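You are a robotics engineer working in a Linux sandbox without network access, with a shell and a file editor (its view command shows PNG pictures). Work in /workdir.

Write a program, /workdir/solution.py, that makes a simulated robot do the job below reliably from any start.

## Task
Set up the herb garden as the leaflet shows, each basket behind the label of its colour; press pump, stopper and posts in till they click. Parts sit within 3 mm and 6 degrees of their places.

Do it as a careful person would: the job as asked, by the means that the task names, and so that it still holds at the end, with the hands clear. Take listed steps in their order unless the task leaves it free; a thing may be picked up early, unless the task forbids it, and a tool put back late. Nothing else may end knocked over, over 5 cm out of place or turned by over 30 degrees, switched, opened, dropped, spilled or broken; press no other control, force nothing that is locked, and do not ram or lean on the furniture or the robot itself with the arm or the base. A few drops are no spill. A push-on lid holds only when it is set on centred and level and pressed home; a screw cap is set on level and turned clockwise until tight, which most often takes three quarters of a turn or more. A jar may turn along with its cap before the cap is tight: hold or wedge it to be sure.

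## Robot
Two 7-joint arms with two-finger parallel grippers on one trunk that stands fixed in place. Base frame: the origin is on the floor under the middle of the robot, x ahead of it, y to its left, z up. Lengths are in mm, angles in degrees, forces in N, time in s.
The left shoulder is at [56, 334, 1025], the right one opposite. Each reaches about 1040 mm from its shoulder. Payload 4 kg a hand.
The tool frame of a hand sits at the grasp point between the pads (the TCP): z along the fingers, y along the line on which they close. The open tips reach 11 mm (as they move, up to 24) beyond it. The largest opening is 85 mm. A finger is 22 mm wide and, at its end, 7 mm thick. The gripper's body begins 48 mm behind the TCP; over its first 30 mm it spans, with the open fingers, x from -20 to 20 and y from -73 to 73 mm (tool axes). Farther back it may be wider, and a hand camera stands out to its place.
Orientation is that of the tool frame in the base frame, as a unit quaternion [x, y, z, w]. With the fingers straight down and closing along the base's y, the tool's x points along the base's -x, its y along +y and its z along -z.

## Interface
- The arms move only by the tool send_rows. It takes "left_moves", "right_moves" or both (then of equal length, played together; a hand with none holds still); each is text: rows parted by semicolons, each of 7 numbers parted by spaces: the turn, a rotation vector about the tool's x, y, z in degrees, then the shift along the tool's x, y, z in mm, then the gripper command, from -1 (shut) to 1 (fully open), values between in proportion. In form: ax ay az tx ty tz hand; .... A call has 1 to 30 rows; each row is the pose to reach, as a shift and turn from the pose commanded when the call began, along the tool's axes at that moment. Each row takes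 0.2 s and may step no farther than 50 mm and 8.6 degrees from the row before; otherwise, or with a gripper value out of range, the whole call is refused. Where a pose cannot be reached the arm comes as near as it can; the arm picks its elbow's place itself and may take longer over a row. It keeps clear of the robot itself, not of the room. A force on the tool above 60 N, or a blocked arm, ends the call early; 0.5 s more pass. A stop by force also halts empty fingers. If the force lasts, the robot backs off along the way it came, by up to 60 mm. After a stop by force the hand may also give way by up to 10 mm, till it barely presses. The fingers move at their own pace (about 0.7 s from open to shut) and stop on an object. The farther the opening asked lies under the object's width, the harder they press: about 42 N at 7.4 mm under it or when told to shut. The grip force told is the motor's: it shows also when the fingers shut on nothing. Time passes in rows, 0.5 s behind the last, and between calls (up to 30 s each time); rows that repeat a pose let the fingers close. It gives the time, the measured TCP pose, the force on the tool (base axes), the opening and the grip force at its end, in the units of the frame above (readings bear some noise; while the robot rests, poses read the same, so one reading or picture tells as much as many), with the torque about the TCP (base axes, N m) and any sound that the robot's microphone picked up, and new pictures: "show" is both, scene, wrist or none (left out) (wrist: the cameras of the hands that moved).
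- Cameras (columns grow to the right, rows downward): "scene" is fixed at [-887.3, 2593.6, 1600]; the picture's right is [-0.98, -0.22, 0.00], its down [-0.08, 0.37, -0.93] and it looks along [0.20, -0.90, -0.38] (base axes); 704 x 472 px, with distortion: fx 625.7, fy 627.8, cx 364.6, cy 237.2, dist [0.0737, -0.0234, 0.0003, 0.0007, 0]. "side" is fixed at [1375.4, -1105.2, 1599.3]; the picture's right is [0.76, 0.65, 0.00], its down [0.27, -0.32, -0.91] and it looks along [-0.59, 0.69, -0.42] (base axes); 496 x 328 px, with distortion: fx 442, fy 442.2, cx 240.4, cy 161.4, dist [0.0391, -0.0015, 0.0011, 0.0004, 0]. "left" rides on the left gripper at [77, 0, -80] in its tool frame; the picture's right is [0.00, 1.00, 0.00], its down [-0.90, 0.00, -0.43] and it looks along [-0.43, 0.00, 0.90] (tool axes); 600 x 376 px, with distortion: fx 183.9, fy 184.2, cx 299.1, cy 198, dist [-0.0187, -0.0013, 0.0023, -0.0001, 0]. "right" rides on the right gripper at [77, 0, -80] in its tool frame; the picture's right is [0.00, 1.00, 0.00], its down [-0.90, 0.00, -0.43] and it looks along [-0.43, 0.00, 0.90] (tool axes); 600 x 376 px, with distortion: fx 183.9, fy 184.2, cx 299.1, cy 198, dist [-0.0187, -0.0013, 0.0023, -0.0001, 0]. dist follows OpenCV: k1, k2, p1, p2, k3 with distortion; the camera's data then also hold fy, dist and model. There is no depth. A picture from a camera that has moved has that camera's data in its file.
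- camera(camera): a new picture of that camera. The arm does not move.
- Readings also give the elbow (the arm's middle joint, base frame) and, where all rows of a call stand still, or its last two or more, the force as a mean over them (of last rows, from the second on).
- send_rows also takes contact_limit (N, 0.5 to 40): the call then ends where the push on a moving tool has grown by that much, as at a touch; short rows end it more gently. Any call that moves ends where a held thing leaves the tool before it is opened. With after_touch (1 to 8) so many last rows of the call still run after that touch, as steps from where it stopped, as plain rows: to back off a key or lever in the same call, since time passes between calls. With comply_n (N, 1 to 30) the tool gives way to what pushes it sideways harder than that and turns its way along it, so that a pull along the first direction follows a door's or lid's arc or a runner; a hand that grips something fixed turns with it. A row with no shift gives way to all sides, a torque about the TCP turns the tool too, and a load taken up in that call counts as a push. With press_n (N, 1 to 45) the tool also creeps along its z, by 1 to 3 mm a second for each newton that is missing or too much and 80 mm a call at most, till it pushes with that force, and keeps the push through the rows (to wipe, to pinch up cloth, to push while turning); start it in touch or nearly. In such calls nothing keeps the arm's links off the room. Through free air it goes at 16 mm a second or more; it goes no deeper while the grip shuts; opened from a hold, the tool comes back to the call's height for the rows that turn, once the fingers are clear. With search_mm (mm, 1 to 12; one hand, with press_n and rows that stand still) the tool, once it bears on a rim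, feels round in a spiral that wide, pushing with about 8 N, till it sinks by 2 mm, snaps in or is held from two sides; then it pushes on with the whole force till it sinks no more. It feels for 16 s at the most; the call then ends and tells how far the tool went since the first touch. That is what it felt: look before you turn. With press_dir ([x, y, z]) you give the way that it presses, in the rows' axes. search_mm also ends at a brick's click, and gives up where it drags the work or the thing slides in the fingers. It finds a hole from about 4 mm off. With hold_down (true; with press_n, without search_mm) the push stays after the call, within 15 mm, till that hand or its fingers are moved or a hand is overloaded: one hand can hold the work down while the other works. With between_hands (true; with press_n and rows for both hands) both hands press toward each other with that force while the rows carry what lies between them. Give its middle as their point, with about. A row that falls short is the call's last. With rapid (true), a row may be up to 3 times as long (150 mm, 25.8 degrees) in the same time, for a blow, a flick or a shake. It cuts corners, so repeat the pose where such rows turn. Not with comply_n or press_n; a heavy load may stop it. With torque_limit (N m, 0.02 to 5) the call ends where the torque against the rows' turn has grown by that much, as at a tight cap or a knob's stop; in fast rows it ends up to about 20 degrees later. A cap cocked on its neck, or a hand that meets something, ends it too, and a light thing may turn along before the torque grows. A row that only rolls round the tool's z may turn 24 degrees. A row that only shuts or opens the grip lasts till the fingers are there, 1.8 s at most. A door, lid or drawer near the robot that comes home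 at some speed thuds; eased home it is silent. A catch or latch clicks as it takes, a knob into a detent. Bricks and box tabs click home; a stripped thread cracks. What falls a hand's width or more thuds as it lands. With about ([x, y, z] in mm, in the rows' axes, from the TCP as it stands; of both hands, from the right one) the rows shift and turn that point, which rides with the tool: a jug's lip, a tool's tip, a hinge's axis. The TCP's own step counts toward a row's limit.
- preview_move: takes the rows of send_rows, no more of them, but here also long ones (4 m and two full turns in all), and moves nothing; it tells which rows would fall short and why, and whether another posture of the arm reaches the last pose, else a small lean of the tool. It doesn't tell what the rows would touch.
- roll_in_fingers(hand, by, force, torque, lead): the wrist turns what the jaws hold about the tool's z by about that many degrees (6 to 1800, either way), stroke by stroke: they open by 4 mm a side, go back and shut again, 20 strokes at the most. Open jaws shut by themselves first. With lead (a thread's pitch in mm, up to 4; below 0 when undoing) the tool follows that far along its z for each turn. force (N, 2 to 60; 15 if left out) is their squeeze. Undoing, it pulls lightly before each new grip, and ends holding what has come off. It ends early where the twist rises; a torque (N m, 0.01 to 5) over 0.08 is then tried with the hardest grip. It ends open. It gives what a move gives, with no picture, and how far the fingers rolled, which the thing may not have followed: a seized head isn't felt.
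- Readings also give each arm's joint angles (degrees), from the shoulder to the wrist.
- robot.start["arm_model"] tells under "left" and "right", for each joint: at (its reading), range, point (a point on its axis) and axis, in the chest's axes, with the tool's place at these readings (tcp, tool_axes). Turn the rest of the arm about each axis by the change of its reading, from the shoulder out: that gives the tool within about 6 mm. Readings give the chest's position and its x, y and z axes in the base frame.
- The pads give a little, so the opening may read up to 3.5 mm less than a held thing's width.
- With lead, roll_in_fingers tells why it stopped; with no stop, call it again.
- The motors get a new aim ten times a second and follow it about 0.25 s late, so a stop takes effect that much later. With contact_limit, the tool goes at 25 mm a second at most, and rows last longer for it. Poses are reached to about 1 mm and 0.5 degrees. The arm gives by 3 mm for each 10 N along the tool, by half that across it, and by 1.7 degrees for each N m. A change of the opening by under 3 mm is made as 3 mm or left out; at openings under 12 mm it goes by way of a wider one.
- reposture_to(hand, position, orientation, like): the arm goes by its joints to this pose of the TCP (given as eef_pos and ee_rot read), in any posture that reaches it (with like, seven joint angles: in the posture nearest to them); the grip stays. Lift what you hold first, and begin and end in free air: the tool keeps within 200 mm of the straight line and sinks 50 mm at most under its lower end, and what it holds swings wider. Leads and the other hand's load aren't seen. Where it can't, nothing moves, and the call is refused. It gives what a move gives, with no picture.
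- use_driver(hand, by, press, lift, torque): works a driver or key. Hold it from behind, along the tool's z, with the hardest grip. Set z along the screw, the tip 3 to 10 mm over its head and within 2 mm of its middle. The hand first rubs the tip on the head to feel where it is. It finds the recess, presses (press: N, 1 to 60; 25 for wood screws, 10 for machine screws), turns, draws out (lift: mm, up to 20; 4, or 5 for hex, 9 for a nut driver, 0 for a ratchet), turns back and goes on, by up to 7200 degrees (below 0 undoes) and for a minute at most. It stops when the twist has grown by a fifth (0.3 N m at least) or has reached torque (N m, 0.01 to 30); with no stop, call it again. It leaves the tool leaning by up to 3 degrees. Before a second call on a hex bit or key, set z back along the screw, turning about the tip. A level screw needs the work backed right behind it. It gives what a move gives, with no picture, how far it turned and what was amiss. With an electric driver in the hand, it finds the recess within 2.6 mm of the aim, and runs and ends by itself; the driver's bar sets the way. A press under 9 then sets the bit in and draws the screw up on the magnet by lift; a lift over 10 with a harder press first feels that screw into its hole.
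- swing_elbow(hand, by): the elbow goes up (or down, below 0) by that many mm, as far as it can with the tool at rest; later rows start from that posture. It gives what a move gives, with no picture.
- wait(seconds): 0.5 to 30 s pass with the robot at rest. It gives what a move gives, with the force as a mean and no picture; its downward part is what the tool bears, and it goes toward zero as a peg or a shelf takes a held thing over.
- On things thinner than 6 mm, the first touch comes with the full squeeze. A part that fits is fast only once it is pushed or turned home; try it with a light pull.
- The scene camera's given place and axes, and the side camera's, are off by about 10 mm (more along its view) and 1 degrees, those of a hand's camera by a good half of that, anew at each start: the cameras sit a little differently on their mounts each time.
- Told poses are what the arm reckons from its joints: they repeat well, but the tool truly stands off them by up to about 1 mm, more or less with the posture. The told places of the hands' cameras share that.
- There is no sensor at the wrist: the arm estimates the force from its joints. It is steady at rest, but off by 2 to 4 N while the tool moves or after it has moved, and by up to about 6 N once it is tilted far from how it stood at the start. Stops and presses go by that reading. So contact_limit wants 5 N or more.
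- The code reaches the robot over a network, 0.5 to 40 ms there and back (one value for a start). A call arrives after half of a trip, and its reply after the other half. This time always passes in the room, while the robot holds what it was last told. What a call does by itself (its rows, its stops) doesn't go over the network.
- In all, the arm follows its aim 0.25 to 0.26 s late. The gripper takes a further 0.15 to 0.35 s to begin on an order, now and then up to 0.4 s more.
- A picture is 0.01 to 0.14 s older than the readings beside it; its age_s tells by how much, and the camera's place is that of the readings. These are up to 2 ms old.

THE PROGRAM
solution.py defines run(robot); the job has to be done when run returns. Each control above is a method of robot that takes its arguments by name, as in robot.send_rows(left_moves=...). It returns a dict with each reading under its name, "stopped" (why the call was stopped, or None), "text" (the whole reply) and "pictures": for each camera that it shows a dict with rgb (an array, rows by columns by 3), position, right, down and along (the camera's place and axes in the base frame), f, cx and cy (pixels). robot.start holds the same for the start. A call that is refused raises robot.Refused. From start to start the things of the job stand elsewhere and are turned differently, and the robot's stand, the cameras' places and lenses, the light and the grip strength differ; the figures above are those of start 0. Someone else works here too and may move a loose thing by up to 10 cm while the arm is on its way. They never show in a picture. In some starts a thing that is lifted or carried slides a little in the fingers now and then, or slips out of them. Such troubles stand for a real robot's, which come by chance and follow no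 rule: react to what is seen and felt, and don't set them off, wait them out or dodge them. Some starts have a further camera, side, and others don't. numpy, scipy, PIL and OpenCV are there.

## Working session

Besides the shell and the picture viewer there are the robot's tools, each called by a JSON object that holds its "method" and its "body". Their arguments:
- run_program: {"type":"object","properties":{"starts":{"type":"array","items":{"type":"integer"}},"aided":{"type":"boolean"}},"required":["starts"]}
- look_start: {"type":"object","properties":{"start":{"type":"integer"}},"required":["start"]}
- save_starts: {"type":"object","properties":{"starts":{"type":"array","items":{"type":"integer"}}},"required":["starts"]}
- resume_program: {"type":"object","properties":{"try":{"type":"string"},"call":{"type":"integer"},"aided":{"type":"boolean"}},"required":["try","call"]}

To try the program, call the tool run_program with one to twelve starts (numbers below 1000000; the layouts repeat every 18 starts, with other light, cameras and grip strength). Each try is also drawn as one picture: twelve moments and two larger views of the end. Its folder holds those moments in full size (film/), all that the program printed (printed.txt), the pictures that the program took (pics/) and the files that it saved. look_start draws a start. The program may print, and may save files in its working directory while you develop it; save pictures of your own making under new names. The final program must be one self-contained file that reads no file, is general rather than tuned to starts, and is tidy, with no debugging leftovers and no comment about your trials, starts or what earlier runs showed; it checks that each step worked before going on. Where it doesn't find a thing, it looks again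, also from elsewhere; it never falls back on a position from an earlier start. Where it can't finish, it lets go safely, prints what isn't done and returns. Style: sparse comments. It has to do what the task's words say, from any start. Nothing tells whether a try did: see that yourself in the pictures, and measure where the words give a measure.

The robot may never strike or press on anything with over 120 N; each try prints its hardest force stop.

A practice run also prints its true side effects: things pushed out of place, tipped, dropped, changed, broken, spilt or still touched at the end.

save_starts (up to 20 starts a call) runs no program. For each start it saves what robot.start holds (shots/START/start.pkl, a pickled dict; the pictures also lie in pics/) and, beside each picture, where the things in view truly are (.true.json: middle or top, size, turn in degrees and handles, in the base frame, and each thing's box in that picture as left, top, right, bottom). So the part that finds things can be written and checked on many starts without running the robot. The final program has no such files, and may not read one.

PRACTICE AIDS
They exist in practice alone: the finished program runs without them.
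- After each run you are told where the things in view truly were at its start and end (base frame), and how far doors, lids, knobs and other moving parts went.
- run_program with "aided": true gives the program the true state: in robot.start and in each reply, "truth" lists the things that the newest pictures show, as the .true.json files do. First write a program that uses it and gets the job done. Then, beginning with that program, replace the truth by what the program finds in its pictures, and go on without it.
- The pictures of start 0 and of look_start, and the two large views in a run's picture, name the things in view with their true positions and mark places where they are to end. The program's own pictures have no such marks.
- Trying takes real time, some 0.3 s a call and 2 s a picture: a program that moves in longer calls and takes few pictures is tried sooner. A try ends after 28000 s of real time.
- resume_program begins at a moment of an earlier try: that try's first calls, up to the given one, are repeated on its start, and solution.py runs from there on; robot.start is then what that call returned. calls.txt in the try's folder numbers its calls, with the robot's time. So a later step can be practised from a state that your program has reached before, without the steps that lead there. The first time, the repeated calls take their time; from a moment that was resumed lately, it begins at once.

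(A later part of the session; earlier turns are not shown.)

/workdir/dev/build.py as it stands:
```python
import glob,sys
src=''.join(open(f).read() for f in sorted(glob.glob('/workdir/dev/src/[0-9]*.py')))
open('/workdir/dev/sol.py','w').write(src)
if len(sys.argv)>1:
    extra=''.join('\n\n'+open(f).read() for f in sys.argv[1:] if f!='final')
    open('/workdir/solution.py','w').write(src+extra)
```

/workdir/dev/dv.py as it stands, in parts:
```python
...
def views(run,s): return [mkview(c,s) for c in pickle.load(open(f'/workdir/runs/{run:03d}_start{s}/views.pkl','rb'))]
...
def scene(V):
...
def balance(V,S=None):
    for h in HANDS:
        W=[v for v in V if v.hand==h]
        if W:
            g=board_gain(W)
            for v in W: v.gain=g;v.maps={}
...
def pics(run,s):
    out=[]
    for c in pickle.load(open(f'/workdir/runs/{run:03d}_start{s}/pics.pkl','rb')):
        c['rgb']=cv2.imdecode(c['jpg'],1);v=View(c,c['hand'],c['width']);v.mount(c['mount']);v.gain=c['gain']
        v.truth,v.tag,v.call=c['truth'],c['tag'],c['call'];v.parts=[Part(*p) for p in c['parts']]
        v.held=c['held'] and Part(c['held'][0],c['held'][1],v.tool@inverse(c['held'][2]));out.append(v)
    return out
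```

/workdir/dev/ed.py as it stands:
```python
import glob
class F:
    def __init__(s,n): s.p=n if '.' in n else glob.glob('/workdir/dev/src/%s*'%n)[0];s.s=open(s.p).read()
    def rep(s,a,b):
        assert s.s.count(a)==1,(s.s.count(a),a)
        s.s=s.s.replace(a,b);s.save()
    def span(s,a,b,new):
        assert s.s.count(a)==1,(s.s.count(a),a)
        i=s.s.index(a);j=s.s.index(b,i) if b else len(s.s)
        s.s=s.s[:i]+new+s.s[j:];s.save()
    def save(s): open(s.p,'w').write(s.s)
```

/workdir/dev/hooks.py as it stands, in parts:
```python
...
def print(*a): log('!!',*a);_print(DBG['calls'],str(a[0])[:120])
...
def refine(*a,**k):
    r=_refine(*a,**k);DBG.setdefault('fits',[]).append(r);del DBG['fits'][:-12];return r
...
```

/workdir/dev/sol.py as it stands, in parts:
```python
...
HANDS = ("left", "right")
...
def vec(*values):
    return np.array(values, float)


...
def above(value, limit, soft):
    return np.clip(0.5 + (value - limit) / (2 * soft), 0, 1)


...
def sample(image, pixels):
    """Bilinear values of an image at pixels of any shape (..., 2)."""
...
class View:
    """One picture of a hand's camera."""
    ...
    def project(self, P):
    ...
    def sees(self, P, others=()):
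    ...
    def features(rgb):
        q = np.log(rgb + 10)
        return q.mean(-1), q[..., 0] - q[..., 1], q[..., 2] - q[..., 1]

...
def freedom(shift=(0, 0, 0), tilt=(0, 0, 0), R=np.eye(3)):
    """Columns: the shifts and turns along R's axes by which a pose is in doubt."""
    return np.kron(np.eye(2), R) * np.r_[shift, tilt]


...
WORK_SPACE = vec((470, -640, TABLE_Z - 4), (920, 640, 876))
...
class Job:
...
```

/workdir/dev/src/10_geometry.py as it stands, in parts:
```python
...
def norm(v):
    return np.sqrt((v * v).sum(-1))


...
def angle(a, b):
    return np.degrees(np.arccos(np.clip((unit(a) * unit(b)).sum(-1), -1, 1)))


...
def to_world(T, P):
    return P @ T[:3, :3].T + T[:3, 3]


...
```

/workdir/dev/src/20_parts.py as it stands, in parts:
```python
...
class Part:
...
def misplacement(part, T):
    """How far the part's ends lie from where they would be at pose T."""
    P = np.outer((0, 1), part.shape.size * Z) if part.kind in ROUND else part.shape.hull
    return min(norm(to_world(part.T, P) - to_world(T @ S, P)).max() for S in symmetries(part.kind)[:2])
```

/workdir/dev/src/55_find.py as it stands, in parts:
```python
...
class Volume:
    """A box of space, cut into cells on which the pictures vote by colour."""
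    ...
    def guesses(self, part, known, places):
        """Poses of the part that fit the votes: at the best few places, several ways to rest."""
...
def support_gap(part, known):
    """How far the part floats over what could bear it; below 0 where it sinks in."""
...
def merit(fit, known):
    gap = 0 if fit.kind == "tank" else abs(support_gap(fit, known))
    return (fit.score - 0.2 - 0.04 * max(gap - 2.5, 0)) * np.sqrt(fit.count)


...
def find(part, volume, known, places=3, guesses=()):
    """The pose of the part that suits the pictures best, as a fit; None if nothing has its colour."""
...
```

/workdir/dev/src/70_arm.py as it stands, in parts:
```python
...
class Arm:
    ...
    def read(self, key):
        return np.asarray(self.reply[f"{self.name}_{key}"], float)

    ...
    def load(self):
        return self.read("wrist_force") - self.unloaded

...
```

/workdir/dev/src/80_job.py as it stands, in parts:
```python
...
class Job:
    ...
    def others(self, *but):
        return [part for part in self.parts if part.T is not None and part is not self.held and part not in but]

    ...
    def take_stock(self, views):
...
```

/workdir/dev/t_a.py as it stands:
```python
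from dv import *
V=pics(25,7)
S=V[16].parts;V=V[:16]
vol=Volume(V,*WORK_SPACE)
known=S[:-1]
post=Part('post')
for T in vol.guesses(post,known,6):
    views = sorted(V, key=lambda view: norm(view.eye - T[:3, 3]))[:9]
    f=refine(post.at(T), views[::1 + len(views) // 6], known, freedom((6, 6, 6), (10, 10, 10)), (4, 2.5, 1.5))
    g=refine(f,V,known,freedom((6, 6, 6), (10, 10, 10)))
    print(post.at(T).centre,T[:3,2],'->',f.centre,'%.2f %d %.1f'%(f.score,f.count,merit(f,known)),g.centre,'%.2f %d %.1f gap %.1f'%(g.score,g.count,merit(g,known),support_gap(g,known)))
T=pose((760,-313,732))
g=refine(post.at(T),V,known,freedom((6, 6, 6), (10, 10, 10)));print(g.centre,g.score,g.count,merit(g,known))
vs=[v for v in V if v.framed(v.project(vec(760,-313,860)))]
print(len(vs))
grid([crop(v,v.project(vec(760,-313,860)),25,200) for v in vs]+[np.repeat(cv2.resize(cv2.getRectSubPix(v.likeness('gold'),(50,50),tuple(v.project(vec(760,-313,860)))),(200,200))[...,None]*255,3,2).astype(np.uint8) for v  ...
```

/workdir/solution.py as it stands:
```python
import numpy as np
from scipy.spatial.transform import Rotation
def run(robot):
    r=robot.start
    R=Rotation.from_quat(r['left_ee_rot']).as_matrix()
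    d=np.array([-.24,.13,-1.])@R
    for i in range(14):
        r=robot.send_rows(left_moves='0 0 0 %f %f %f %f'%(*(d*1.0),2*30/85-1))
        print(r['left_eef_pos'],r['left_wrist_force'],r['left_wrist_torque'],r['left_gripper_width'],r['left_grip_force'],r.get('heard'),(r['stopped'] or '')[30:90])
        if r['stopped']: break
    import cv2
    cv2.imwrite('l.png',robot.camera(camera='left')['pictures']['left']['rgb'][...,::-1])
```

```bash
cd /workdir/dev; cat > t_stock.py <<'E'
from dv import *
class R: 
    start={f'{h}_{k}':v for h in HANDS for k,v in (('eef_pos',[0,0,0]),('ee_rot',[0,0,0,1]))}
def test(V,name):
    S=scene(V);j=Job(R);j.surveys=1;t=time.time();j.take_stock(V);out=[];sc=[]
    for r in j.parts:
        if r.T is None: out.append(r.name+' LOST');continue
        if r.kind=='board': continue
        p=min([p for p in S if p.kind==r.kind and p.colour==r.colour],key=lambda p:norm(p.centre-r.centre))
        f=refine(r,V,j.others(r),freedom((.1,.1,.1),(.1,.1,.1)),(.7,));sc.append('%s%.0f/%.0f'%(r.kind[:2],100*f.score,support_gap(r,j.others(r))))
        if norm(r.centre-p.centre)>3.5 or abs(angle(r.T[:3,2],Z)-p.truth['tilt'])>5 or r.kind in('deck','tank') and misplacement(r,p.T)>4: out.append('%s %s tilt %.0f/%d'%(r.name,r.centre-p.centre,angle(r.T[:3,2],Z),p.truth['tilt']))
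    print(name,'%.0fs'%(time.time()-t),' '.join(sc),out,flush=True)
    pickle.dump([(p.kind,p.colour,p.T) for p in j.others()],open(f'/workdir/tmp/det{int(name.split(":")[1])%18}.pkl','wb'))
for a in sys.argv[1:]:
    run,s=map(int,a.split(':'))
    if run==9: V=views(9,s);balance(V)
    else: V=pics(run,s)[:16]
    test(V,a)
E
python t_stock.py 25:7 25:1 25:3 25:8 9:0 9:4 9:7 > ../tmp/o1 2>&1 & sleep 2; python t_stock.py 9:11 9:13 9:15 9:17 9:1 9:3 9:8; wait; cat ../tmp/o1
```

```text
9:11 36s ta63/-0 de55/-0 ba64/-0 ba66/-1 ba63/-1 ba64/-0 pu58/-0 st68/-1 pl76/-0 pl72/0 pl66/0 do57/-1 do54/-2 do64/-2 po63/1 po58/-0 ['dome [ 0.61 -0.49 -1.29] tilt 22/27']
9:13 30s ta62/0 de60/-0 ba75/-1 ba67/0 ba68/0 ba67/0 pu66/0 st73/-0 pl81/1 pl76/1 pl70/-1 do65/0 do64/0 do60/-0 po55/1 po52/1 []
9:15 36s ta64/-0 de58/0 ba74/-0 ba69/-1 ba68/-0 ba66/-0 pu61/0 st75/-0 pl63/0 pl67/0 pl67/1 do71/-1 do66/-1 do62/-2 po61/1 po55/0 []
9:17 35s ta55/-0 de50/-1 ba64/-2 ba54/-0 ba56/-0 ba55/0 pu51/-1 st61/-1 pl65/-1 pl60/0 pl62/1 do53/-1 do52/0 do49/-1 po51/-1 po48/1 []
9:1 37s ta63/-0 de62/-0 ba77/-1 ba64/-0 ba66/-0 ba63/-0 pu71/0 st80/-1 pl77/0 pl82/1 pl81/1 do71/-1 do81/-0 do59/-1 po55/0 po53/0 []
9:3 36s ta65/-0 de61/-0 ba70/-2 ba67/0 ba66/0 ba67/0 pu65/-1 st75/-1 pl78/1 pl69/1 pl72/1 do65/0 do73/-0 do58/0 po64/1 po57/1 []
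9:8 40s ta67/-0 de51/-1 ba68/-1 ba65/0 ba66/-0 ba64/0 pu55/-0 st72/-1 pl81/1 pl72/1 pl78/-0 do60/-0 do65/-0 do66/-0 po60/1 po59/1 ['deck [ 1.66  0.6  -1.05] tilt 5/6']
Traceback (most recent call last):
  File "/workdir/dev/t_stock.py", line 18, in <module>
    test(V,a)
    ~~~~^^^^^
  File "/workdir/dev/t_stock.py", line 5, in test
    S=scene(V);j=Job(R);j.surveys=1;t=time.time();j.take_stock(V);out=[];sc=[]
                                                  ~~~~~~~~~~~~^^^
  File "/workdir/dev/sol.py", line 1377, in take_stock
    raise Setback("the tank is not to be seen")
sol.Setback: the tank is not to be seen
```

```bash
cd /workdir/dev; python - <<'E'
from ed import F
f=F('dv.py')
f.rep("""    for c in pickle.load(open(f'/workdir/runs/{run:03d}_start{s}/pics.pkl','rb')):
""","""    C=pickle.load(open(f'/workdir/runs/{run:03d}_start{s}/pics.pkl','rb'));last={c['hand']:c for c in C}
    for c in C:
        c['mount'],c['gain']=last[c['hand']]['mount'],last[c['hand']]['gain']
""")
E
python t_stock.py 25:7 25:1 25:3 > ../tmp/o1 2>&1 & sleep 2; python t_stock.py 25:8 9:0 9:4 9:7; wait; cat ../tmp/o1; sed -i 's/^for T in vol.guesses(post,known,6):/for T in vol.guesses(post,known,3):/' t_a.py; python t_a.py | awk '{ if ($(NF-2)>-2) print }'
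```

```text
25:8 47s ta65/-0 de51/-1 ba69/-1 ba59/0 ba59/-0 ba59/0 pu53/-0 st70/-1 pl74/1 pl64/1 pl73/1 do59/-1 do63/-1 do61/-1 po58/-0 po57/1 ['deck [ 1.81 -0.54 -0.16] tilt 5/6']
9:0 44s ta66/-0 de58/-0 ba71/-1 ba56/-0 ba57/-0 ba58/0 pu59/-0 st75/-1 pl65/1 pl61/0 pl58/0 do64/-0 do65/-1 do48/-0 po48/1 po47/0 []
9:4 42s ta54/-0 de58/-0 ba58/-0 ba56/-0 ba60/-0 ba54/-0 pu59/-1 st68/-1 pl57/-0 pl62/-0 pl58/-1 do71/-1 do57/-1 do58/-1 po43/-0 po42/-0 []
9:7 40s ta66/-0 de59/0 ba79/-0 ba69/-0 ba70/-0 ba68/-0 pu62/-0 st81/-1 pl68/1 pl64/0 pl52/-1 do68/-0 do69/-1 do81/-1 po58/0 po50/0 []
25:7 43s ta61/-0 de54/0 ba76/-0 ba65/-1 ba63/-0 ba61/-1 pu60/-0 st78/-0 pl63/0 pl59/0 pl50/-0 do64/-1 do65/-1 do72/-1 po52/-0 po47/-0 []
25:1 44s ta61/-0 de60/0 ba77/-1 ba64/-1 ba65/-0 ba61/-0 pu68/0 st78/-0 pl75/0 pl80/0 pl79/0 do70/-1 do78/0 do60/-1 po53/0 po53/1 []
25:3 41s ta62/-0 de59/-0 ba69/-2 ba63/-0 ba63/-0 ba64/0 pu63/-1 st73/-0 pl74/1 pl66/1 pl69/1 do72/-1 do63/-0 do57/0 po60/0 po56/0 []
[ 857.5 -128.   739.5] [1. 0. 0.] -> [ 857.32 -130.63  738.92] 0.15 457 -1.1 [ 857.89 -130.49  738.64] 0.18 997 -0.6 gap -2.1
[770.  411.5 739.5] [0. 1. 0.] -> [772.25 406.46 736.49] 0.18 162 -1.6 [768.67 405.94 733.62] 0.50 107 1.7 gap -5.9
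[725.05 499.56 739.5 ] [ 0.81 -0.59  0.  ] -> [724.66 495.69 733.07] 0.15 227 -3.5 [722.6  492.68 730.31] 0.33 39 -0.0 gap -5.9
[ 761.62 -313.6   800.6 ] 0.48091240238515337 1034 9.032982799688455awk: cmd. line:1: (FILENAME=- FNR=20) fatal: attempt to access field -1
```

```bash
cd /workdir/dev; cat > t_a.py <<'E'
from dv import *
def feats(V,P,others):
    out=[]
    for v in V:
        Q=P[v.sees(P,others)]
        if len(Q): out.append(np.array(View.features(sample(v.smooth,v.project(Q))*v.gain)).T)
    return np.vstack(out)
def q(f): return ' '.join(str(np.percentile(f[:,i],(10,50,90)).round(2)) for i in range(3))
for run,s in ((25,7),(25,3),(25,8),(9,0),(9,4),(9,11),(9,13),(9,17)):
    if run==9: V=views(9,s);balance(V)
    else: V=pics(run,s)[:16]
    S=[Part(*a) for a in pickle.load(open(f'/workdir/tmp/det{s}.pkl','rb'))]
    posts=[p for p in S if p.kind=='post'];oth=[p for p in S if p.kind!='post']
    pin=np.vstack([to_world(p.T,vec(*itertools.product((-1.5,1.5),(-1.5,1.5),range(124,134,2)))) for p in posts])
    body=np.vstack([to_world(p.T,vec(*itertools.product((-3,3),(-3,3),range(40,110,10)))) for p in posts])
    wood=vec(*itertools.product(list(range(490,515,8))+list(range(825,870,10)),range(0,600,30),[720]))
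    print(run,s,'pin ',q(feats(V,pin,oth)),'\n     wood',q(feats(V,wood,S)),'\n     body',q(feats(V,body,oth)))
E
python t_a.py
```

```text
25 7 pin  [3.73 4.48 5.03] [0.16 0.37 0.6 ] [-1.53 -1.12 -0.66] 
     wood [4.51 5.01 5.27] [0.12 0.26 0.38] [-0.55 -0.44 -0.18] 
     body [4.61 5.1  5.25] [0.1  0.13 0.26] [-0.38 -0.2  -0.1 ]
25 3 pin  [3.85 4.29 4.77] [0.24 0.44 0.6 ] [-1.55 -1.22 -0.85] 
     wood [4.79 4.97 5.14] [0.15 0.23 0.29] [-0.49 -0.44 -0.26] 
     body [4.76 5.01 5.11] [0.13 0.16 0.24] [-0.42 -0.32 -0.23]
25 8 pin  [3.71 4.27 4.82] [0.22 0.44 0.65] [-1.55 -1.22 -0.75] 
     wood [4.76 5.03 5.26] [0.11 0.23 0.31] [-0.47 -0.4  -0.14] 
     body [4.69 4.92 5.05] [0.17 0.21 0.3 ] [-0.47 -0.32 -0.19]
9 0 pin  [4.03 4.39 4.83] [0.22 0.4  0.52] [-1.34 -1.06 -0.72] 
     wood [4.83 4.98 5.17] [0.15 0.23 0.29] [-0.49 -0.43 -0.24] 
     body [4.76 4.99 5.11] [0.13 0.17 0.25] [-0.45 -0.33 -0.24]
9 4 pin  [3.94 4.49 5.01] [0.16 0.35 0.52] [-1.39 -1.05 -0.6 ] 
     wood [4.36 5.   5.24] [0.13 0.23 0.36] [-0.54 -0.41 -0.2 ] 
     body [4.66 5.05 5.21] [0.11 0.15 0.25] [-0.45 -0.24 -0.15]
9 11 pin  [3.75 4.1  4.65] [0.31 0.48 0.62] [-1.57 -1.29 -0.97] 
     wood [4.8  4.97 5.2 ] [0.15 0.24 0.3 ] [-0.49 -0.43 -0.25] 
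     body [4.65 4.87 5.05] [0.16 0.19 0.24] [-0.4  -0.33 -0.24]
9 13 pin  [3.67 4.26 4.84] [0.23 0.43 0.62] [-1.43 -1.18 -0.86] 
     wood [4.72 5.01 5.32] [0.09 0.22 0.29] [-0.44 -0.37 -0.14] 
     body [4.6  4.95 5.11] [0.12 0.16 0.25] [-0.44 -0.28 -0.17]
9 17 pin  [3.89 4.31 4.79] [0.22 0.44 0.59] [-1.47 -1.13 -0.7 ] 
     wood [4.76 4.95 5.16] [0.17 0.27 0.34] [-0.5  -0.45 -0.27] 
     body [4.74 4.99 5.09] [0.15 0.19 0.28] [-0.42 -0.31 -0.19]
```

```bash
cd /workdir/dev; python - <<'E'
from ed import F
f=F('40');f.rep('above(-b, 0.62, 0.15) * above(r, 0.1, 0.1)','above(-b, 0.77, 0.14) * above(r, 0.15, 0.1)')
f=F('55')
f.span('''    gap = 0 if fit.kind == "tank"''','''def levelled''','''    gap = 0 if fit.kind == "tank" else support_gap(fit, known)
    return (fit.score - 0.2 - 0.04 * max(gap - 2.5, 2 * (-gap - 2.5), 0)) * np.sqrt(fit.count)


''')
f=F('80');f.rep("merit(fit, known) < 1:","merit(fit, known) < 1.8:")
E
cat > t_a.py <<'E'
from dv import *
for run,s in ((25,7),(25,8),(9,0),(9,4),(9,17)):
    if run==9: V=views(9,s);balance(V)
    else: V=pics(run,s)[:16]
    S=[Part(*a) for a in pickle.load(open(f'/workdir/tmp/det{s}.pkl','rb'))]
    vol=Volume(V,*WORK_SPACE);known=[p for p in S if p.kind!='post']
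    print(run,s,[tuple(to_world(T,vec(0,0,130)).round().tolist()) for T in vol.guesses(Part('post'),known,3)][::3])
    for i in range(3):
        f=find(Part('post'),vol,known)
        if f: print('   ',f.centre,'%.2f %.1f'%(f.score,merit(f,known)));known.append(f)
E
python t_a.py
```

```text
25 7 [(686.0, -316.0, 860.0), (686.0, -312.0, 860.0), (686.0, -316.0, 860.0), (762.0, -312.0, 860.0), (762.0, -312.0, 856.0), (918.0, -128.0, 740.0), (918.0, -128.0, 740.0)]
    [ 686.   -313.85  801.38] 0.51 9.8
    [ 761.35 -314.18  800.55] 0.45 8.2
    [ 887.59 -178.34  734.61] 0.16 -1.6
25 8 [(758.0, -412.0, 862.0), (762.0, -416.0, 860.0), (686.0, -412.0, 862.0), (686.0, -416.0, 860.0), (690.0, -348.0, 740.0), (682.0, -336.0, 740.0)]
    [ 685.39 -413.97  801.25] 0.57 11.2
    [ 760.26 -413.93  801.92] 0.55 10.1
    [ 733.03 -306.79  744.23] 0.17 -6.6
9 0 [(686.0, -260.0, 862.0), (762.0, -260.0, 862.0), (758.0, -260.0, 860.0)]
    [ 760.36 -261.53  802.36] 0.45 8.7
    [ 685.59 -261.56  801.52] 0.43 8.0
    [ 834.17 -642.77  798.38] 0.19 -5.1
9 4 [(686.0, -264.0, 860.0), (762.0, -264.0, 860.0), (762.0, -264.0, 856.0), (690.0, 380.0, 740.0)]
    [ 761.25 -264.11  800.69] 0.40 7.0
    [ 686.02 -263.94  801.35] 0.40 6.9
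    [705.64 447.67 738.37] 0.52 0.4
9 17 [(686.0, -360.0, 862.0), (686.0, -360.0, 860.0), (762.0, -360.0, 860.0), (762.0, -364.0, 856.0), (910.0, -164.0, 740.0), (910.0, -168.0, 740.0)]
    [ 685.82 -361.04  801.14] 0.50 9.1
    [ 760.56 -361.15  802.46] 0.46 8.1
    [ 730.81 -624.27  786.76] 0.15 -1.0
```

```bash
cd /workdir/dev; python build.py hooks.py; python -c "import ast;ast.parse(open('/workdir/solution.py').read())"
```

```text
(no output)
```

{"method": "run_program", "body": {"starts": [7,24,31,35], "aided": true}}

```text
start 7: the program ran to its end; ended at 822 s after 700 calls; force stops 0; side effects: none; picture: runs/029_start7/film.png
truly, at the start (base frame, mm): grow deck middle [742.0, 402.0, 746.0], turned 104.0 degrees; basil basket middle [765.0, -175.0, 756.0], turned -90.0 degrees; peat plug middle [834.0, -176.0, 730.0], turned 90.0 degrees; clear dome middle [565.0, 1.0, 747.0], turned 143.0 degrees; thyme basket middle [765.0, -247.0, 756.0], turned -90.0 degrees; peat plug middle [703.0, -95.0, 755.0], turned -57.0 degrees; clear dome middle [595.0, -195.0, 747.0], turned -90.0 degrees; dill basket middle [765.0, -103.0, 756.0], turned -90.0 degrees; peat plug middle [648.0, -333.0, 755.0], turned -17.0 degrees; clear dome middle [725.0, -375.0, 735.0], turned -134.0 degrees; light bar middle [570.0, 355.0, 740.0], turned -90.0 degrees; water pump middle [640.0, 280.0, 750.0], turned -90.0 degrees; filler stopper middle [631.0, 350.0, 743.0], turned 13.0 degrees; lamp post middle [760.0, -313.0, 801.0], turned -90.0 degrees; lamp post middle [685.0, -313.0, 801.0], turned -90.0 degrees; garden board middle [670.0, 85.0, 735.0], turned -90.0 degrees
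truly, at the end (base frame, mm): grow deck middle [755.0, 86.0, 804.0], turned -90.0 degrees; basil basket middle [741.0, 150.0, 789.0], turned -74.0 degrees; peat plug middle [740.0, 22.0, 792.0], turned 104.0 degrees; clear dome middle [741.0, 150.0, 819.0], turned 127.0 degrees; thyme basket middle [740.0, 86.0, 789.0], turned -32.0 degrees; peat plug middle [741.0, 150.0, 792.0], turned -45.0 degrees; clear dome middle [741.0, 86.0, 819.0], turned -76.0 degrees; dill basket middle [740.0, 22.0, 789.0], turned -75.0 degrees; peat plug middle [741.0, 87.0, 792.0], turned -2.0 degrees; clear dome middle [740.0, 22.0, 819.0], turned -149.0 degrees; light bar middle [754.0, 84.0, 908.0], turned 90.0 degrees; water pump middle [777.0, 85.0, 756.0], turned -90.0 degrees; filler stopper middle [784.0, 21.0, 807.0], turned -2.0 degrees; lamp post middle [754.0, 204.0, 848.0], turned -44.0 degrees; lamp post middle [754.0, -34.0, 848.0], turned -60.0 degrees
700 The herb garden is set up.

start 24: the program ran to its end; ended at 731 s after 643 calls; force stops 0; side effects: none; picture: runs/029_start24/film.png
truly, at the start (base frame, mm): grow deck middle [753.0, 359.0, 746.0], turned 36.0 degrees; basil basket middle [765.0, -275.0, 756.0], turned -90.0 degrees; peat plug middle [849.0, -139.0, 743.0], turned 146.0 degrees; clear dome middle [580.0, -164.0, 747.0], turned 116.0 degrees; thyme basket middle [765.0, -347.0, 756.0], turned -90.0 degrees; peat plug middle [664.0, -159.0, 755.0], turned -174.0 degrees; clear dome middle [628.0, -287.0, 747.0], turned 125.0 degrees; dill basket middle [765.0, -203.0, 756.0], turned -90.0 degrees; peat plug middle [703.0, -464.0, 743.0], turned 74.0 degrees; clear dome middle [609.0, -360.0, 747.0], turned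 -14.0 degrees; light bar middle [547.0, 283.0, 740.0], turned -98.0 degrees; water pump middle [573.0, -81.0, 745.0], turned -17.0 degrees; filler stopper middle [588.0, 66.0, 743.0], turned -31.0 degrees; lamp post middle [760.0, -413.0, 801.0], turned -90.0 degrees; lamp post middle [685.0, -413.0, 801.0], turned -90.0 degrees
truly, at the end (base frame, mm): grow deck middle [754.0, -15.0, 804.0], turned -90.0 degrees; basil basket middle [740.0, 50.0, 789.0], turned -75.0 degrees; peat plug middle [741.0, -78.0, 792.0], turned 167.0 degrees; clear dome middle [740.0, 49.0, 819.0], turned 116.0 degrees; thyme basket middle [741.0, -15.0, 789.0], turned -45.0 degrees; peat plug middle [740.0, 50.0, 792.0], turned -160.0 degrees; clear dome middle [740.0, -15.0, 819.0], turned 154.0 degrees; dill basket middle [739.0, -78.0, 789.0], turned -91.0 degrees; peat plug middle [740.0, -15.0, 792.0], turned 43.0 degrees; clear dome middle [740.0, -78.0, 819.0], turned 31.0 degrees; light bar middle [754.0, -14.0, 908.0], turned -90.0 degrees; water pump middle [777.0, -15.0, 756.0], turned 89.0 degrees; filler stopper middle [783.0, -79.0, 807.0], turned -47.0 degrees; lamp post middle [754.0, -134.0, 848.0], turned -75.0 degrees; lamp post middle [754.0, 104.0, 848.0], turned -60.0 degrees
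643 The herb garden is set up.

start 31: the program ran to its end; ended at 513 s after 398 calls; force stops 5, the hardest at 66 N; side effects: none; picture: runs/029_start31/film.png
truly, at the start (base frame, mm): grow deck middle [740.0, 415.0, 746.0], turned -90.0 degrees; basil basket middle [765.0, -125.0, 756.0], turned -90.0 degrees; peat plug middle [859.0, -45.0, 743.0], turned 57.0 degrees; clear dome middle [567.0, 120.0, 747.0], turned -137.0 degrees; thyme basket middle [765.0, -197.0, 756.0], turned -90.0 degrees; peat plug middle [703.0, -105.0, 755.0], turned -66.0 degrees; clear dome middle [620.0, -142.0, 747.0], turned 148.0 degrees; dill basket middle [765.0, -53.0, 756.0], turned -90.0 degrees; peat plug middle [673.0, -319.0, 730.0], turned 1.0 degrees; clear dome middle [576.0, -236.0, 747.0], turned -34.0 degrees; light bar middle [566.0, 494.0, 740.0], turned 95.0 degrees; water pump middle [634.0, 368.0, 745.0], turned -85.0 degrees; filler stopper middle [590.0, 292.0, 743.0], turned -60.0 degrees; lamp post middle [760.0, -263.0, 801.0], turned -90.0 degrees; lamp post middle [685.0, -263.0, 801.0], turned -90.0 degrees; garden board middle [670.0, 135.0, 735.0], turned -90.0 degrees
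truly, at the end (base frame, mm): grow deck middle [740.0, 415.0, 746.0], turned -90.0 degrees; basil basket middle [765.0, -125.0, 756.0], turned -90.0 degrees; peat plug middle [859.0, -45.0, 743.0], turned 57.0 degrees; clear dome middle [567.0, 120.0, 747.0], turned -137.0 degrees; thyme basket middle [765.0, -197.0, 756.0], turned -90.0 degrees; peat plug middle [703.0, -105.0, 755.0], turned -66.0 degrees; clear dome middle [620.0, -142.0, 747.0], turned 148.0 degrees; dill basket middle [765.0, -53.0, 756.0], turned -90.0 degrees; peat plug middle [673.0, -319.0, 730.0], turned 1.0 degrees; clear dome middle [576.0, -236.0, 747.0], turned -34.0 degrees; light bar middle [566.0, 494.0, 740.0], turned 95.0 degrees; water pump middle [775.0, 135.0, 756.0], turned 90.0 degrees; filler stopper middle [590.0, 292.0, 743.0], turned -60.0 degrees; lamp post middle [760.0, -263.0, 801.0], turned -90.0 degrees; lamp post middle [685.0, -263.0, 801.0], turned -90.0 degrees
132 pump: the pump does not go in
290 pump: the pump does not go in
398 Not done: deck, stopper, green basket, purple basket, yellow basket, plug, plug, plug, dome, dome, dome, post, post, bar

start 35: the program ran to its end; ended at 874 s after 699 calls; force stops 2, the hardest at 82 N; side effects: none; picture: runs/029_start35/film.png
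truly, at the start (base frame, mm): grow deck middle [684.0, 394.0, 746.0], turned -35.0 degrees; basil basket middle [765.0, -225.0, 756.0], turned -90.0 degrees; peat plug middle [663.0, -111.0, 755.0], turned -150.0 degrees; clear dome middle [556.0, -146.0, 747.0], turned 108.0 degrees; thyme basket middle [787.0, -301.0, 756.0], turned -100.0 degrees; peat plug middle [852.0, -169.0, 743.0], turned 160.0 degrees; clear dome middle [626.0, -229.0, 747.0], turned 65.0 degrees; dill basket middle [765.0, -153.0, 756.0], turned -90.0 degrees; peat plug middle [615.0, -297.0, 755.0], turned 42.0 degrees; clear dome middle [625.0, -461.0, 735.0], turned -176.0 degrees; light bar middle [520.0, 215.0, 736.0], turned -91.0 degrees; water pump middle [598.0, 238.0, 745.0], turned 133.0 degrees; filler stopper middle [610.0, 151.0, 743.0], turned 96.0 degrees; lamp post middle [760.0, -363.0, 801.0], turned -90.0 degrees; lamp post middle [685.0, -363.0, 801.0], turned -90.0 degrees; garden board middle [670.0, 35.0, 735.0], turned -90.0 degrees
truly, at the end (base frame, mm): grow deck middle [752.0, 35.0, 804.0], turned -90.0 degrees; basil basket middle [738.0, 100.0, 789.0], turned -75.0 degrees; peat plug middle [739.0, 98.0, 793.0], turned -140.0 degrees; clear dome middle [738.0, 100.0, 819.0], turned 124.0 degrees; thyme basket middle [738.0, 35.0, 789.0], turned -24.0 degrees; peat plug middle [738.0, -29.0, 792.0], turned 159.0 degrees; clear dome middle [738.0, 34.0, 819.0], turned 94.0 degrees; dill basket middle [739.0, -29.0, 789.0], turned -92.0 degrees; peat plug middle [738.0, 34.0, 792.0], turned 74.0 degrees; clear dome middle [669.0, 303.0, 747.0], turned -41.0 degrees; light bar middle [518.0, 215.0, 735.0], turned -90.0 degrees; water pump middle [775.0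, 34.0, 756.0], turned -90.0 degrees; filler stopper middle [781.0, -29.0, 807.0], turned 66.0 degrees; lamp post middle [760.0, -363.0, 801.0], turned -90.0 degrees; lamp post middle [685.0, -363.0, 801.0], turned -90.0 degrees
74 pump: it has left the fingers
585 dome: the dome is not where it was
644 dome: the dome cannot be taken
697 dome: no dome can be reached
699 Not done: dome, post, post, bar
```

```bash
cd /workdir; grep -v reposture runs/029_start31/log.txt | cut -c1-200 | head -70
```

```text
[56 p16 140s] stock [] [] steps left 15 {'left': (array([-2.5, -2.7, -2. ,  0.1,  0.1, -0.1]), array([0.9, 0.9, 0.9])), 'right': (array([ 2.9,  2. , -3.4,  0.1, -0. ,  0.5]), array([0.9, 0.9, 0.8]))}
[64 p18 172s] INSPECT pump left [633.8 367.6 743.6] err[-0.2 -0.4 -1.4] tilt 90/90 yaw -265.0/-85 pump 0.72/165
[69 p19 179s]    down left -0.4 xy [-0.2 -0.4] load [0.2 0.4 0.3] w 60.5 
[72 p20 184s]   picked c29 tilt59 tw3 d319 last w 39.9/40.0 f 37.3 [ 18  67  28 132   4 -75 -28] pump 0.62/111 TRUE[ 1.5 -1.  -0.8] tilt 90/90
[76 p21 199s]   inhand [-0.1 -0.2 -0.1] [ 0.2  0.7 -0.1] pump 0.57/122 TRUE[ 1.7  0.2 -0.7] tilt 1/0
[76 p21 199s]   over tilt-30 tw-159 d584 [ 42  57  45  76 131 -34  14] tank 0.53/444 err[ 0.8 -0.8  0.3] tilt 0/0 yaw -90.0/-90
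[80 p21 210s]    down left 4.5 xy [-0.   0.1] load [-0.3  2.   4.9] w 39.9 
[81 p21 213s]    bear [-2.9  2.6 10. ] [763.5 134.4 768. ] [-0.2  0.  -7.8] [10. 12.  4.] 
[82 p21 216s]    bear [-4.4  2.4 14.9] [763.5 134.5 767.8] [ -1.2   0.7 -11.8] [19. 10.  4.] 
[83 p21 219s]    bear [-4.7  1.9 18.1] [763.4 134.8 767.7] [ -2.5   1.1 -14.9] [15.  9.  2.] 
[84 p21 221s]    bear [-2.9  0.9 19.5] [763.2 135.  767.5] [ -3.7   1.5 -16.8] [ 9. -3.  3.] 
[85 p21 223s]    bear [-2.8  1.1 20.8] [763.  135.  767.3] [ -4.5   1.9 -18.8] [ 12. -15.   5.] 
[86 p21 225s]    bear [-3.2  0.5 23. ] [763.  135.  767.2] [ -5.6   2.4 -20.9] [ 13. -22.   9.] 
[87 p21 227s]    bear [-1.4  0.  24.5] [762.6 134.9 767.1] [ -6.5   2.8 -22.9] [ 16. -26.   6.] 
[88 p21 229s]    bear [-1.1  0.6 26.6] [762.5 134.9 767. ] [ -7.2   3.  -24.9] [ 12. -27.   2.] 
[89 p21 231s]    stop None heard snap
[89 p21 231s]    bear [ 1.4 -3.2 25.5] [762.5 135.1 766.5] [ -8.1   3.2 -26.5] [ 90. -25. -27.] 
[90 p21 236s]    stop None heard pop
[90 p21 236s]    eased False [-0.3  1.   1.2] [762.5 134.9 767. ]
[94 p22 242s]   inhand [ 0.1 -0.2  0.1] [ 0.1  0.1 -0.1] pump 0.49/129 TRUE[ 0.5  0.7 -0. ] tilt 2/0
[94 p22 242s]   over tilt-30 tw-159 d583 [ 42  57  46  77 129 -33  15] tank 0.53/444 err[ 0.4 -0.7  0.5] tilt 0/0 yaw -90.0/-90
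[96 p22 247s]    down left 4.1 xy [ 0.6 -0.2] load [-2.1  0.9  3.6] w 39.9 
[97 p22 249s]    bear [-6.2  1.7  9. ] [763.7 134.3 767.9] [-0.1  0.1 -7.7] [  0. -12.  -6.] 
[98 p22 251s]    bear [-4.7  2.  12.2] [763.4 134.3 767.7] [ -1.7   0.7 -11.8] [ -2. -19.  -9.] 
[99 p22 254s]    bear [-3.1  1.2 15.3] [763.3 134.2 767.5] [ -3.2   1.4 -14.8] [  1. -31. -11.] 
[100 p22 255s]    bear [-4.3  1.4 17.4] [763.3 134.2 767.5] [ -4.3   1.9 -17. ] [  3. -31. -11.] 
[101 p22 258s]    bear [-3.   1.  19.1] [763.2 134.3 767.4] [ -5.7   2.3 -18.9] [  3. -33. -11.] 
[102 p22 260s]    bear [-1.8  0.2 20.8] [763.1 134.3 767.4] [ -6.9   2.8 -21. ] [  1. -28.  -7.] 
[103 p22 261s]    bear [ 0.  -0.3 22.6] [762.9 134.5 767.3] [ -7.7   2.9 -22.9] [  0. -32.  -7.] 
[104 p22 263s]    bear [-1.3  0.  25.5] [762.9 134.5 767.2] [ -8.4   3.1 -24.9] [  2. -34.  -6.] 
[105 p22 265s]    bear [-0.9 -0.2 27.1] [762.6 134.8 766.9] [ -9.1   3.  -26.7] [  4. -40.  -6.] 
[106 p22 267s]    bear [ 0.2 -0.7 28. ] [762.4 134.9 766.8] [ -9.7   3.1 -28.9] [  5. -49.  -7.] 
[107 p22 269s]    bear [ 0.7  1.9 31.9] [761.8 134.6 766.2] [ -9.7   3.5 -30.4] [-37. -22.   5.] 
[108 p22 272s]    stop None heard snap
[108 p22 272s]    bear [-3.  -1.4 35.6] [761.3 134.8 765.9] [ -9.7   3.9 -32.7] [117.   8.  32.] 
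[109 p22 277s]    stop None heard pop
[109 p22 277s]    eased False [1.5 1.3 0.5] [762.1 134.6 766.8]
[113 p23 282s]   inhand [-0.4 -0.1 -0.3] [ 0.1  0.9 -0.1] pump 0.54/128 TRUE[ 0.6  0.7 -0.6] tilt 2/0
[113 p23 282s]   over tilt-31 tw-159 d579 [ 43  57  46  77 130 -33  14] tank 0.53/444 err[ 0.5 -1.1  0.4] tilt 0/0 yaw -90.0/-90
[116 p23 291s]    down left 4.3 xy [ 0.2 -0.1] load [0.3 1.4 2.2] w 39.9 STOP
[117 p23 294s]    bear [-4.6  3.1 12.4] [763.  134.3 767.3] [-0.1 -0.1 -7.6] [-17. -11. -14.] 
[118 p23 297s]    bear [-5.   2.7 16.5] [762.8 134.2 767.1] [ -1.3   0.9 -11.8] [-17. -18. -17.] 
[119 p23 299s]    bear [-3.2  1.6 18.9] [762.7 134.4 767. ] [ -2.8   1.6 -14.9] [-18. -21. -20.] 
[120 p23 301s]    bear [-1.4  1.5 20.3] [762.5 134.4 766.9] [ -3.7   2.1 -16.9] [-24. -18. -24.] 
[121 p23 303s]    bear [-2.1  0.9 22.4] [762.5 134.5 766.8] [ -4.5   2.6 -18.9] [-23. -24. -25.] 
[122 p23 305s]    bear [-3.9  0.9 24.9] [762.5 134.5 766.7] [ -5.4   3.1 -20.9] [-21. -20. -34.] 
[123 p23 308s]    bear [-1.4 -0.3 25.7] [762.1 134.6 766.5] [ -6.4   3.5 -22.8] [-17. -29. -18.] 
[124 p23 309s]    bear [-1.5  0.2 29.2] [762.  134.7 766.5] [ -7.1   3.6 -25. ] [ -6. -29. -20.] 
[125 p23 311s]    bear [ 0.2 -0.7 29.2] [761.8 134.8 766.4] [ -7.8   3.9 -26.9] [ -7. -25. -10.] 
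[126 p23 313s]    bear [-0.3 -0.9 31.5] [761.6 135.  766.3] [ -8.2   3.8 -28.9] [  7. -29. -12.] 
[127 p23 315s]    bear [-2.3 -0.9 34.4] [761.6 135.  766.3] [ -8.8   3.9 -31. ] [ 19. -26.   2.] 
[128 p23 317s]    bear [-1.3 -0.9 35.1] [761.5 135.2 766.4] [ -9.7   3.7 -33.1] [ 21. -27.  -9.] 
[129 p23 321s]    stop stopped in row 1 (left hand): the arm was blocked (hand on something outside); the commanded pose is now the measured one heard None
[129 p23 321s]    bear [0.7 0.9 3.7] [761.7 134.9 767.3] [0. 0. 0.] [-10.  13. -11.] the arm was blocked (hand on something o
[130 p23 329s]    bear [-12.9   0.   51.8] [759.9 135.  765.7] [ -9.4   3.9 -35.4] [69.  1. 27.] 
[131 p23 335s]    eased False [1.4 0.4 4.8] [761.1 135.1 767. ]
[132 p23 338s] !! pump: the pump does not go in
[136 p24 355s]   inhand [-0.2 -0.  -0.1] [ 0.   0.2 -0. ] pump 0.48/137 TRUE[ 0.4 -0.4 -0.5] tilt 91/90
[136 p24 355s]   over tilt57 tw52 d429 [ 91  76  60 114   2 -16 -79]
[139 p24 360s]    down left 2.9 xy [0.3 0.5] load [-1.7  0.2  6.7] w 39.9 
[159 p28 382s]    preview  fall short: row 2, 3, 4, 5, 6, 7, 8 (row 2: joint 7 at its end (1 is at the shoulder); short by 9.0 mm and 2.0 degrees; another posture of the arm reaches the last pose)
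[199 p40 434s] stock [] [] steps left 15 
[207 p42 449s] INSPECT pump left [580.6  -0.6 743.8] err[-0.4  0.4 -1.2] tilt 90/90 yaw 88.9/-91 pump 0.67/178
[212 p43 456s]    down left -0.1 xy [0.2 0. ] load [-0.6  1.2  0.5] w 60.1 
[215 p44 462s]   picked c21 tilt59 tw52 d425 last w 39.9/40.0 f 38.4 [  48   62   -7  112  125   61 -170] pump 0.67/110 TRUE[ 1.2 -0.5 -0.6] tilt 90/90
[219 p45 479s]   inhand [-0.2 -0.2 -0.2] [ 0.1  0.7 -0.1] pump 0.62/116 TRUE[ 0.8  0.9 -1.2] tilt 0/0
[219 p45 479s]   over tilt-30 tw-159 d583 [ 38  54  36  76 144 -30   5] tank 0.54/442 err[ 0.4 -0.7  0.4] tilt 0/0 yaw -90.0/-90
[221 p45 484s]    down left 4.2 xy [0.6 0.1] load [-0.9  0.3  5. ] w 39.9 
[222 p45 487s]    bear [-4.   1.1 10.2] [763.1 134.5 767.4] [-0.1  0.  -7.8] [  0. -13.  -1.] 
[223 p45 489s]    bear [-4.5  1.1 14.2] [762.9 134.5 767.2] [ -1.1   0.3 -11.8] [  2. -12.  -2.] 
```

```bash
cd /workdir; grep -v reposture runs/029_start31/log.txt | cut -c1-150 | tail -n +71 | grep -B1 -A1 "stop \|eased\|!!\|picked\|over" | grep -v "^--\|inhand" | cut -c1-140 | head -70; for s in 7 24 35; do echo == $s; grep -A2 -B1 "heard snap" runs/029_start$s/log.txt | grep -v "heard snap$\|^--" | cut -c1-120; done
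```

```text
[235 p45 513s]    bear [-3.   2.2 41.6] [760.  134.5 765. ] [-12.2   1.9 -36.7] [ 92. -38.  28.] 
[236 p45 517s]    stop stopped in row 2 (left hand): the arm was blocked (hand on something outside); the commanded pose is now the measured
[236 p45 517s]    bear [-2.4  0.2  2.2] [758.9 135.3 764.5] [0. 0. 0.] [-1. -4. -4.] the arm was blocked (hand on something o
[237 p45 529s]    stop stopped in row 16 (left hand): the arm was blocked (hand on something outside); the commanded pose is now the measure
[237 p45 529s]    bear [-3.4  0.5  4.8] [758.2 134.4 765.6] [0. 0. 0.] [-16.  -5.  -7.]  the arm was blocked (hand on something 
[238 p45 542s]    stop stopped in row 18 (left hand): the force on the tool passed its limit at 66 N (the readings are from after the stop);
[238 p45 542s]    bear [-3.   0.4  5.1] [757.5 134.7 765.5] [0. 0. 0.] [ 3.  2. -6.]  the force on the tool passed its limit 
[239 p45 556s]    stop stopped in row 20 (left hand): the force on the tool passed its limit at 62 N (the readings are from after the stop);
[239 p45 556s]    bear [-1.7  0.4  2.1] [757.7 134.9 765.1] [0. 0. 0.] [24.  8. -6.]  the force on the tool passed its limit 
[239 p45 556s]    eased False [-1.7  0.4  2.1] [757.7 134.9 765.1]
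[243 p46 561s]   over tilt-31 tw-159 d579 [ 39  55  38  77 140 -30   8] tank 0.53/444 err[ 0.2 -1.2  0.7] tilt 0/0 yaw -90.1/-90
[246 p46 569s]    down left 3.8 xy [-0.3  0.1] load [-4.7  0.9  5.8] w 39.9 
[258 p46 597s]    bear [-0.6 -0.2 34.2] [759.3 134.2 765.1] [-12.7   2.8 -33. ] [ 16. -44.  -9.] 
[259 p46 600s]    stop stopped in row 1 (left hand): the arm was blocked (hand on something outside); the commanded pose is now the measured
[259 p46 600s]    bear [-2.8 -0.1  3.5] [759.6 134.5 765.3] [0. 0. 0.] [ 4.  7. -9.] the arm was blocked (hand on something o
[260 p46 611s]    stop stopped in row 14 (left hand): the arm was blocked (hand on something outside); the commanded pose is now the measure
[260 p46 611s]    bear [-1.8 -0.2  2.9] [758.4 134.8 765. ] [0. 0. 0.] [-8.  5. -8.]  the arm was blocked (hand on something 
[261 p46 625s]    stop stopped in row 15 (left hand): the arm was blocked (hand on something outside); the commanded pose is now the measure
[261 p46 625s]    bear [ 2.1 -2.6  2.2] [757.2 134.7 765.3] [0. 0. 0.] [ -3.   3. -11.]  the arm was blocked (hand on something 
[262 p46 639s]    stop stopped in row 17 (left hand): the arm was blocked (hand on something outside); the commanded pose is now the measure
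[262 p46 639s]    bear [-2.9 -0.2  3.2] [757.2 134.5 765. ] [0. 0. 0.] [-11.  15. -11.]  the arm was blocked (hand on something 
[263 p46 654s]    stop stopped in row 18 (left hand): the arm was blocked (hand on something outside); the commanded pose is now the measure
[263 p46 654s]    bear [-2.3  0.   1.9] [757.2 134.9 765.2] [0. 0. 0.] [-13.  16. -32.]  the arm was blocked (hand on something 
[264 p46 670s]    stop stopped in row 20 (left hand): the arm was blocked (hand on something outside); the commanded pose is now the measure
[264 p46 670s]    bear [-1.1 -1.3  1.2] [758.9 135.6 766.7] [0. 0. 0.] [ 22.   6. -11.]  the arm was blocked (hand on something 
[264 p46 670s]    eased False [-1.1 -1.3  1.2] [758.9 135.6 766.7]
[268 p47 677s]   over tilt-32 tw-159 d572 [ 42  56  43  78 131 -30  14] tank 0.51/437 err[ 0.6 -1.2  0.2] tilt 0/0 yaw -90.2/-90
[271 p47 685s]    down left 5.7 xy [-0.1 -0.2] load [-0.1  0.9  1.3] w 39.9 STOP
[283 p47 714s]    bear [ 0.9 -4.  33.5] [759.  134.6 765.6] [-11.5   5.6 -33. ] [ 78. -75.   4.] 
[284 p47 718s]    stop stopped in row 1 (left hand): the arm was blocked (hand on something outside); the commanded pose is now the measured
[284 p47 718s]    bear [-1.7 -0.6  2.2] [759.1 134.2 765.8] [0. 0. 0.] [ 14. -28.  -3.] the arm was blocked (hand on something o
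[285 p47 728s]    stop stopped in row 14 (left hand): the force on the tool passed its limit at 60 N (the readings are from after the stop);
[285 p47 728s]    bear [-1.7 -0.1  3.4] [757.3 134.7 765.1] [0. 0. 0.] [ 16. -10.   4.]  the force on the tool passed its limit 
[286 p47 741s]    stop stopped in row 15 (left hand): the force on the tool passed its limit at 60 N (the readings are from after the stop);
[286 p47 741s]    bear [-3.5  0.2  2.9] [755.8 135.  764.8] [0. 0. 0.] [  4. -12.  -5.]  the force on the tool passed its limit 
[287 p47 755s]    stop stopped in row 17 (left hand): the arm was blocked (hand on something outside); the commanded pose is now the measure
[287 p47 755s]    bear [ 1.4 -2.1  3.3] [755.8 135.2 765.1] [0. 0. 0.] [ 7. 17.  5.]  the arm was blocked (hand on something 
[288 p47 771s]    stop stopped in row 18 (left hand): the arm was blocked; the commanded pose is now the measured one heard None
[288 p47 771s]    bear [-0.9 -0.5  4.1] [756.5 135.5 765.8] [0. 0. 0.] [ 2.  8. -2.]  the arm was blocked; the commanded pose
[289 p47 785s]    stop stopped in row 20 (left hand): the force on the tool passed its limit at 65 N (the readings are from after the stop);
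[289 p47 785s]    bear [-2.2 -1.2  4.8] [758.  135.8 766.6] [0. 0. 0.] [15. -8. -4.]  the force on the tool passed its limit 
[289 p47 785s]    eased False [-2.2 -1.2  4.8] [758.  135.8 766.6]
[290 p47 789s] !! pump: the pump does not go in
[294 p48 803s]   over tilt56 tw52 d430 [ 90  74  59 114   5 -15 -81]
[297 p48 810s]    down left 5.0 xy [-0.1 -0.3] load [-0.3  1.5  1.1] w 39.9 STOP
[371 p67 916s]    down left -0.6 xy [-0.6 -0.1] load [-0.5  0.9  0.7] w 60.1 
[374 p68 921s]   picked c21 tilt59 tw52 d427 last w 39.9/40.0 f 38.8 [  48   62   -8  112  125   61 -169] pump 0.69/110 TRUE[ 1.  -0.5 -0. ]
[378 p69 936s]   over tilt-31 tw-159 d580 [ 41  56  42  76 134 -33  11] tank 0.53/444 err[ 0.5 -0.7  0.6] tilt 0/0 yaw -90.1/-90
[381 p69 943s]    down left 4.5 xy [0.2 0.2] load [-4.1  0.3  6.8] w 39.9 
[390 p69 963s]    bear [-0.2  0.1 28.9] [760.1 134.3 767.5] [-10.2   2.8 -26.9] [ -5. -47.  -2.] 
[391 p69 965s]    stop None heard snap
[391 p69 965s]    bear [ 0.7 -0.7 30.3] [760.2 134.8 766.7] [-11.1   2.5 -28.2] [  7. -11.  26.] 
[392 p69 970s]    eased True [-0.6 -0.4  2.5] [760.7 134.6 767. ]
[398 p69 981s] !! Not done: deck, stopper, green basket, purple basket, yellow basket, plug, plug, plug, dome, dome, dome, post, post, bar
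[398 p69 981s] end cpu 61
== 7
[86 p21 226s]    bear [-1.9  0.5 26.7] [775.2  85.3 771.8] [ -7.3   3.7 -24.9] [-13.  16.  23.] 
[87 p21 228s]    bear [ 0.4 -0.3 27. ] [775.   85.2 771.3] [ -8.1   4.2 -26.5] [-11.  37.  28.] 
[88 p21 233s]    eased True [ 2.1 -0.9 -0.5] [775.7  85.3 771.4]
[170 p38 374s]    bear [-1.7  0.7 21. ] [782.3  22.8 832.9] [ -3.4   3.3 -20.9] [-4. 18. 28.] 
[171 p38 376s]    bear [-0.9 -0.1 21.7] [781.7  22.4 832.1] [ -3.5   4.2 -22.2] [10. 10. 28.] 
[172 p38 381s]    eased True [2.7 1.5 2.7] [781.8  22.3 832.1]
[549 p111 1119s]    bear [-1.5 -2.3 21.7] [748.9 196.9 893.3] [ -2.7  -3.9 -26.9] [43. 46. 40.] 
[550 p111 1122s]    bear [-3.5 -2.8 24.5] [748.7 196.3 892.8] [ -3.   -4.1 -28.5] [51. 17. 37.] 
[551 p111 1128s]    eased True [1.4 0.4 1.3] [748.7 196.7 892.6]
[580 p116 1187s]    bear [-0.3 -2.2 21.5] [751.9 -37.6 896.6] [ -2.5  -3.7 -22.8] [52. 29. 26.] 
[581 p116 1190s]    bear [-4.1 -2.  21.6] [750.9 -37.6 895.5] [ -1.8  -4.5 -23.9] [44.  7.  7.] 
[582 p116 1197s]    eased True [ 0.9 -2.3  0.1] [751.3 -37.3 895.6]
== 24
[85 p21 235s]    bear [-0.8 -0.1 20.9] [761.6 -14.3 767.1] [ -4.2  -2.6 -18.9] [ 7. -5. -9.] 
[86 p21 237s]    bear [-1.4 -0.3 23.2] [761.6 -14.4 766.6] [ -4.8  -2.8 -20.5] [  3.  10. -11.] 
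[87 p21 241s]    eased True [-0.9 -0.5  2.1] [761.9 -14.4 766.7]
[176 p38 395s]    bear [-1.  -0.2 21.8] [781.6 -78.6 832.1] [ -5.1  -2.  -22.9] [ 10. -20.   9.] 
[177 p38 397s]    bear [ 0.2  0.1 22.8] [781.1 -78.5 831.5] [ -5.3  -2.4 -24.4] [  8. -22.   8.] 
[178 p38 403s]    eased True [0.6 0.2 1.1] [780.7 -78.6 831.6]
[524 p106 1042s]    bear [-0.6 -0.2 12.3] [750.2 103.5 894.6] [ -1.6  -1.  -14.8] [ -3. -11.   6.] 
[525 p106 1045s]    bear [-3.5 -2.7 13.9] [749.6 102.7 893.6] [ -1.4  -0.4 -16. ] [ 11. -23.   1.] 
[526 p106 1050s]    eased True [ 0.2  0.  -0.8] [749.8 102.8 893.7]
[553 p111 1111s]    bear [-0.7 -0.4 19. ] [ 751.2 -133.3  896.4] [ -3.2  -1.4 -16.8] [  4. -13.   1.] 
[554 p111 1114s]    bear [-1.5 -0.6 19.5] [ 750.7 -133.4  895.7] [ -3.3  -1.6 -18.3] [  6. -15.   1.] 
[555 p111 1119s]    eased True [-0.2  0.3  0.8] [ 751.1 -133.4  895.8]
== 35
[158 p41 359s]    bear [-0.9 -0.2 22.7] [761.   36.5 767.1] [ -6.6  -3.  -24.9] [-26.   0.  -6.] 
[159 p41 361s]    bear [-0.8  1.2 25.3] [761.6  36.4 766.3] [ -7.9  -3.1 -26.2] [-48.  20.  -5.] 
[160 p41 366s]    stop None heard pop
[204 p43 518s]    bear [-0.3  0.3 -0.5] [758.   35.8 766.1] [0. 0. 0.] [ -8.   3. -15.]  the arm was blocked; the comman
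[205 p43 527s]    bear [1.1 0.4 0.2] [757.   36.  765.7] [0. 0. 0.] [-6. 26. -7.] : the arm was blocked (hand on somethi
[205 p43 527s]    eased True [1.1 0.4 0.2] [757.   36.  765.7]
[269 p55 637s]    bear [-1.2 -1.2 19.1] [778.7 -27.5 832. ] [ -4.9  -2.8 -20.9] [  0.   9. -13.] 
[270 p55 639s]    bear [-2.5 -1.5 21. ] [778.5 -27.6 831.3] [ -5.5  -3.2 -22.3] [ 1. -4. -4.] 
[271 p55 644s]    eased True [-0.1 -1.   0.7] [778.7 -27.6 831.4]
```

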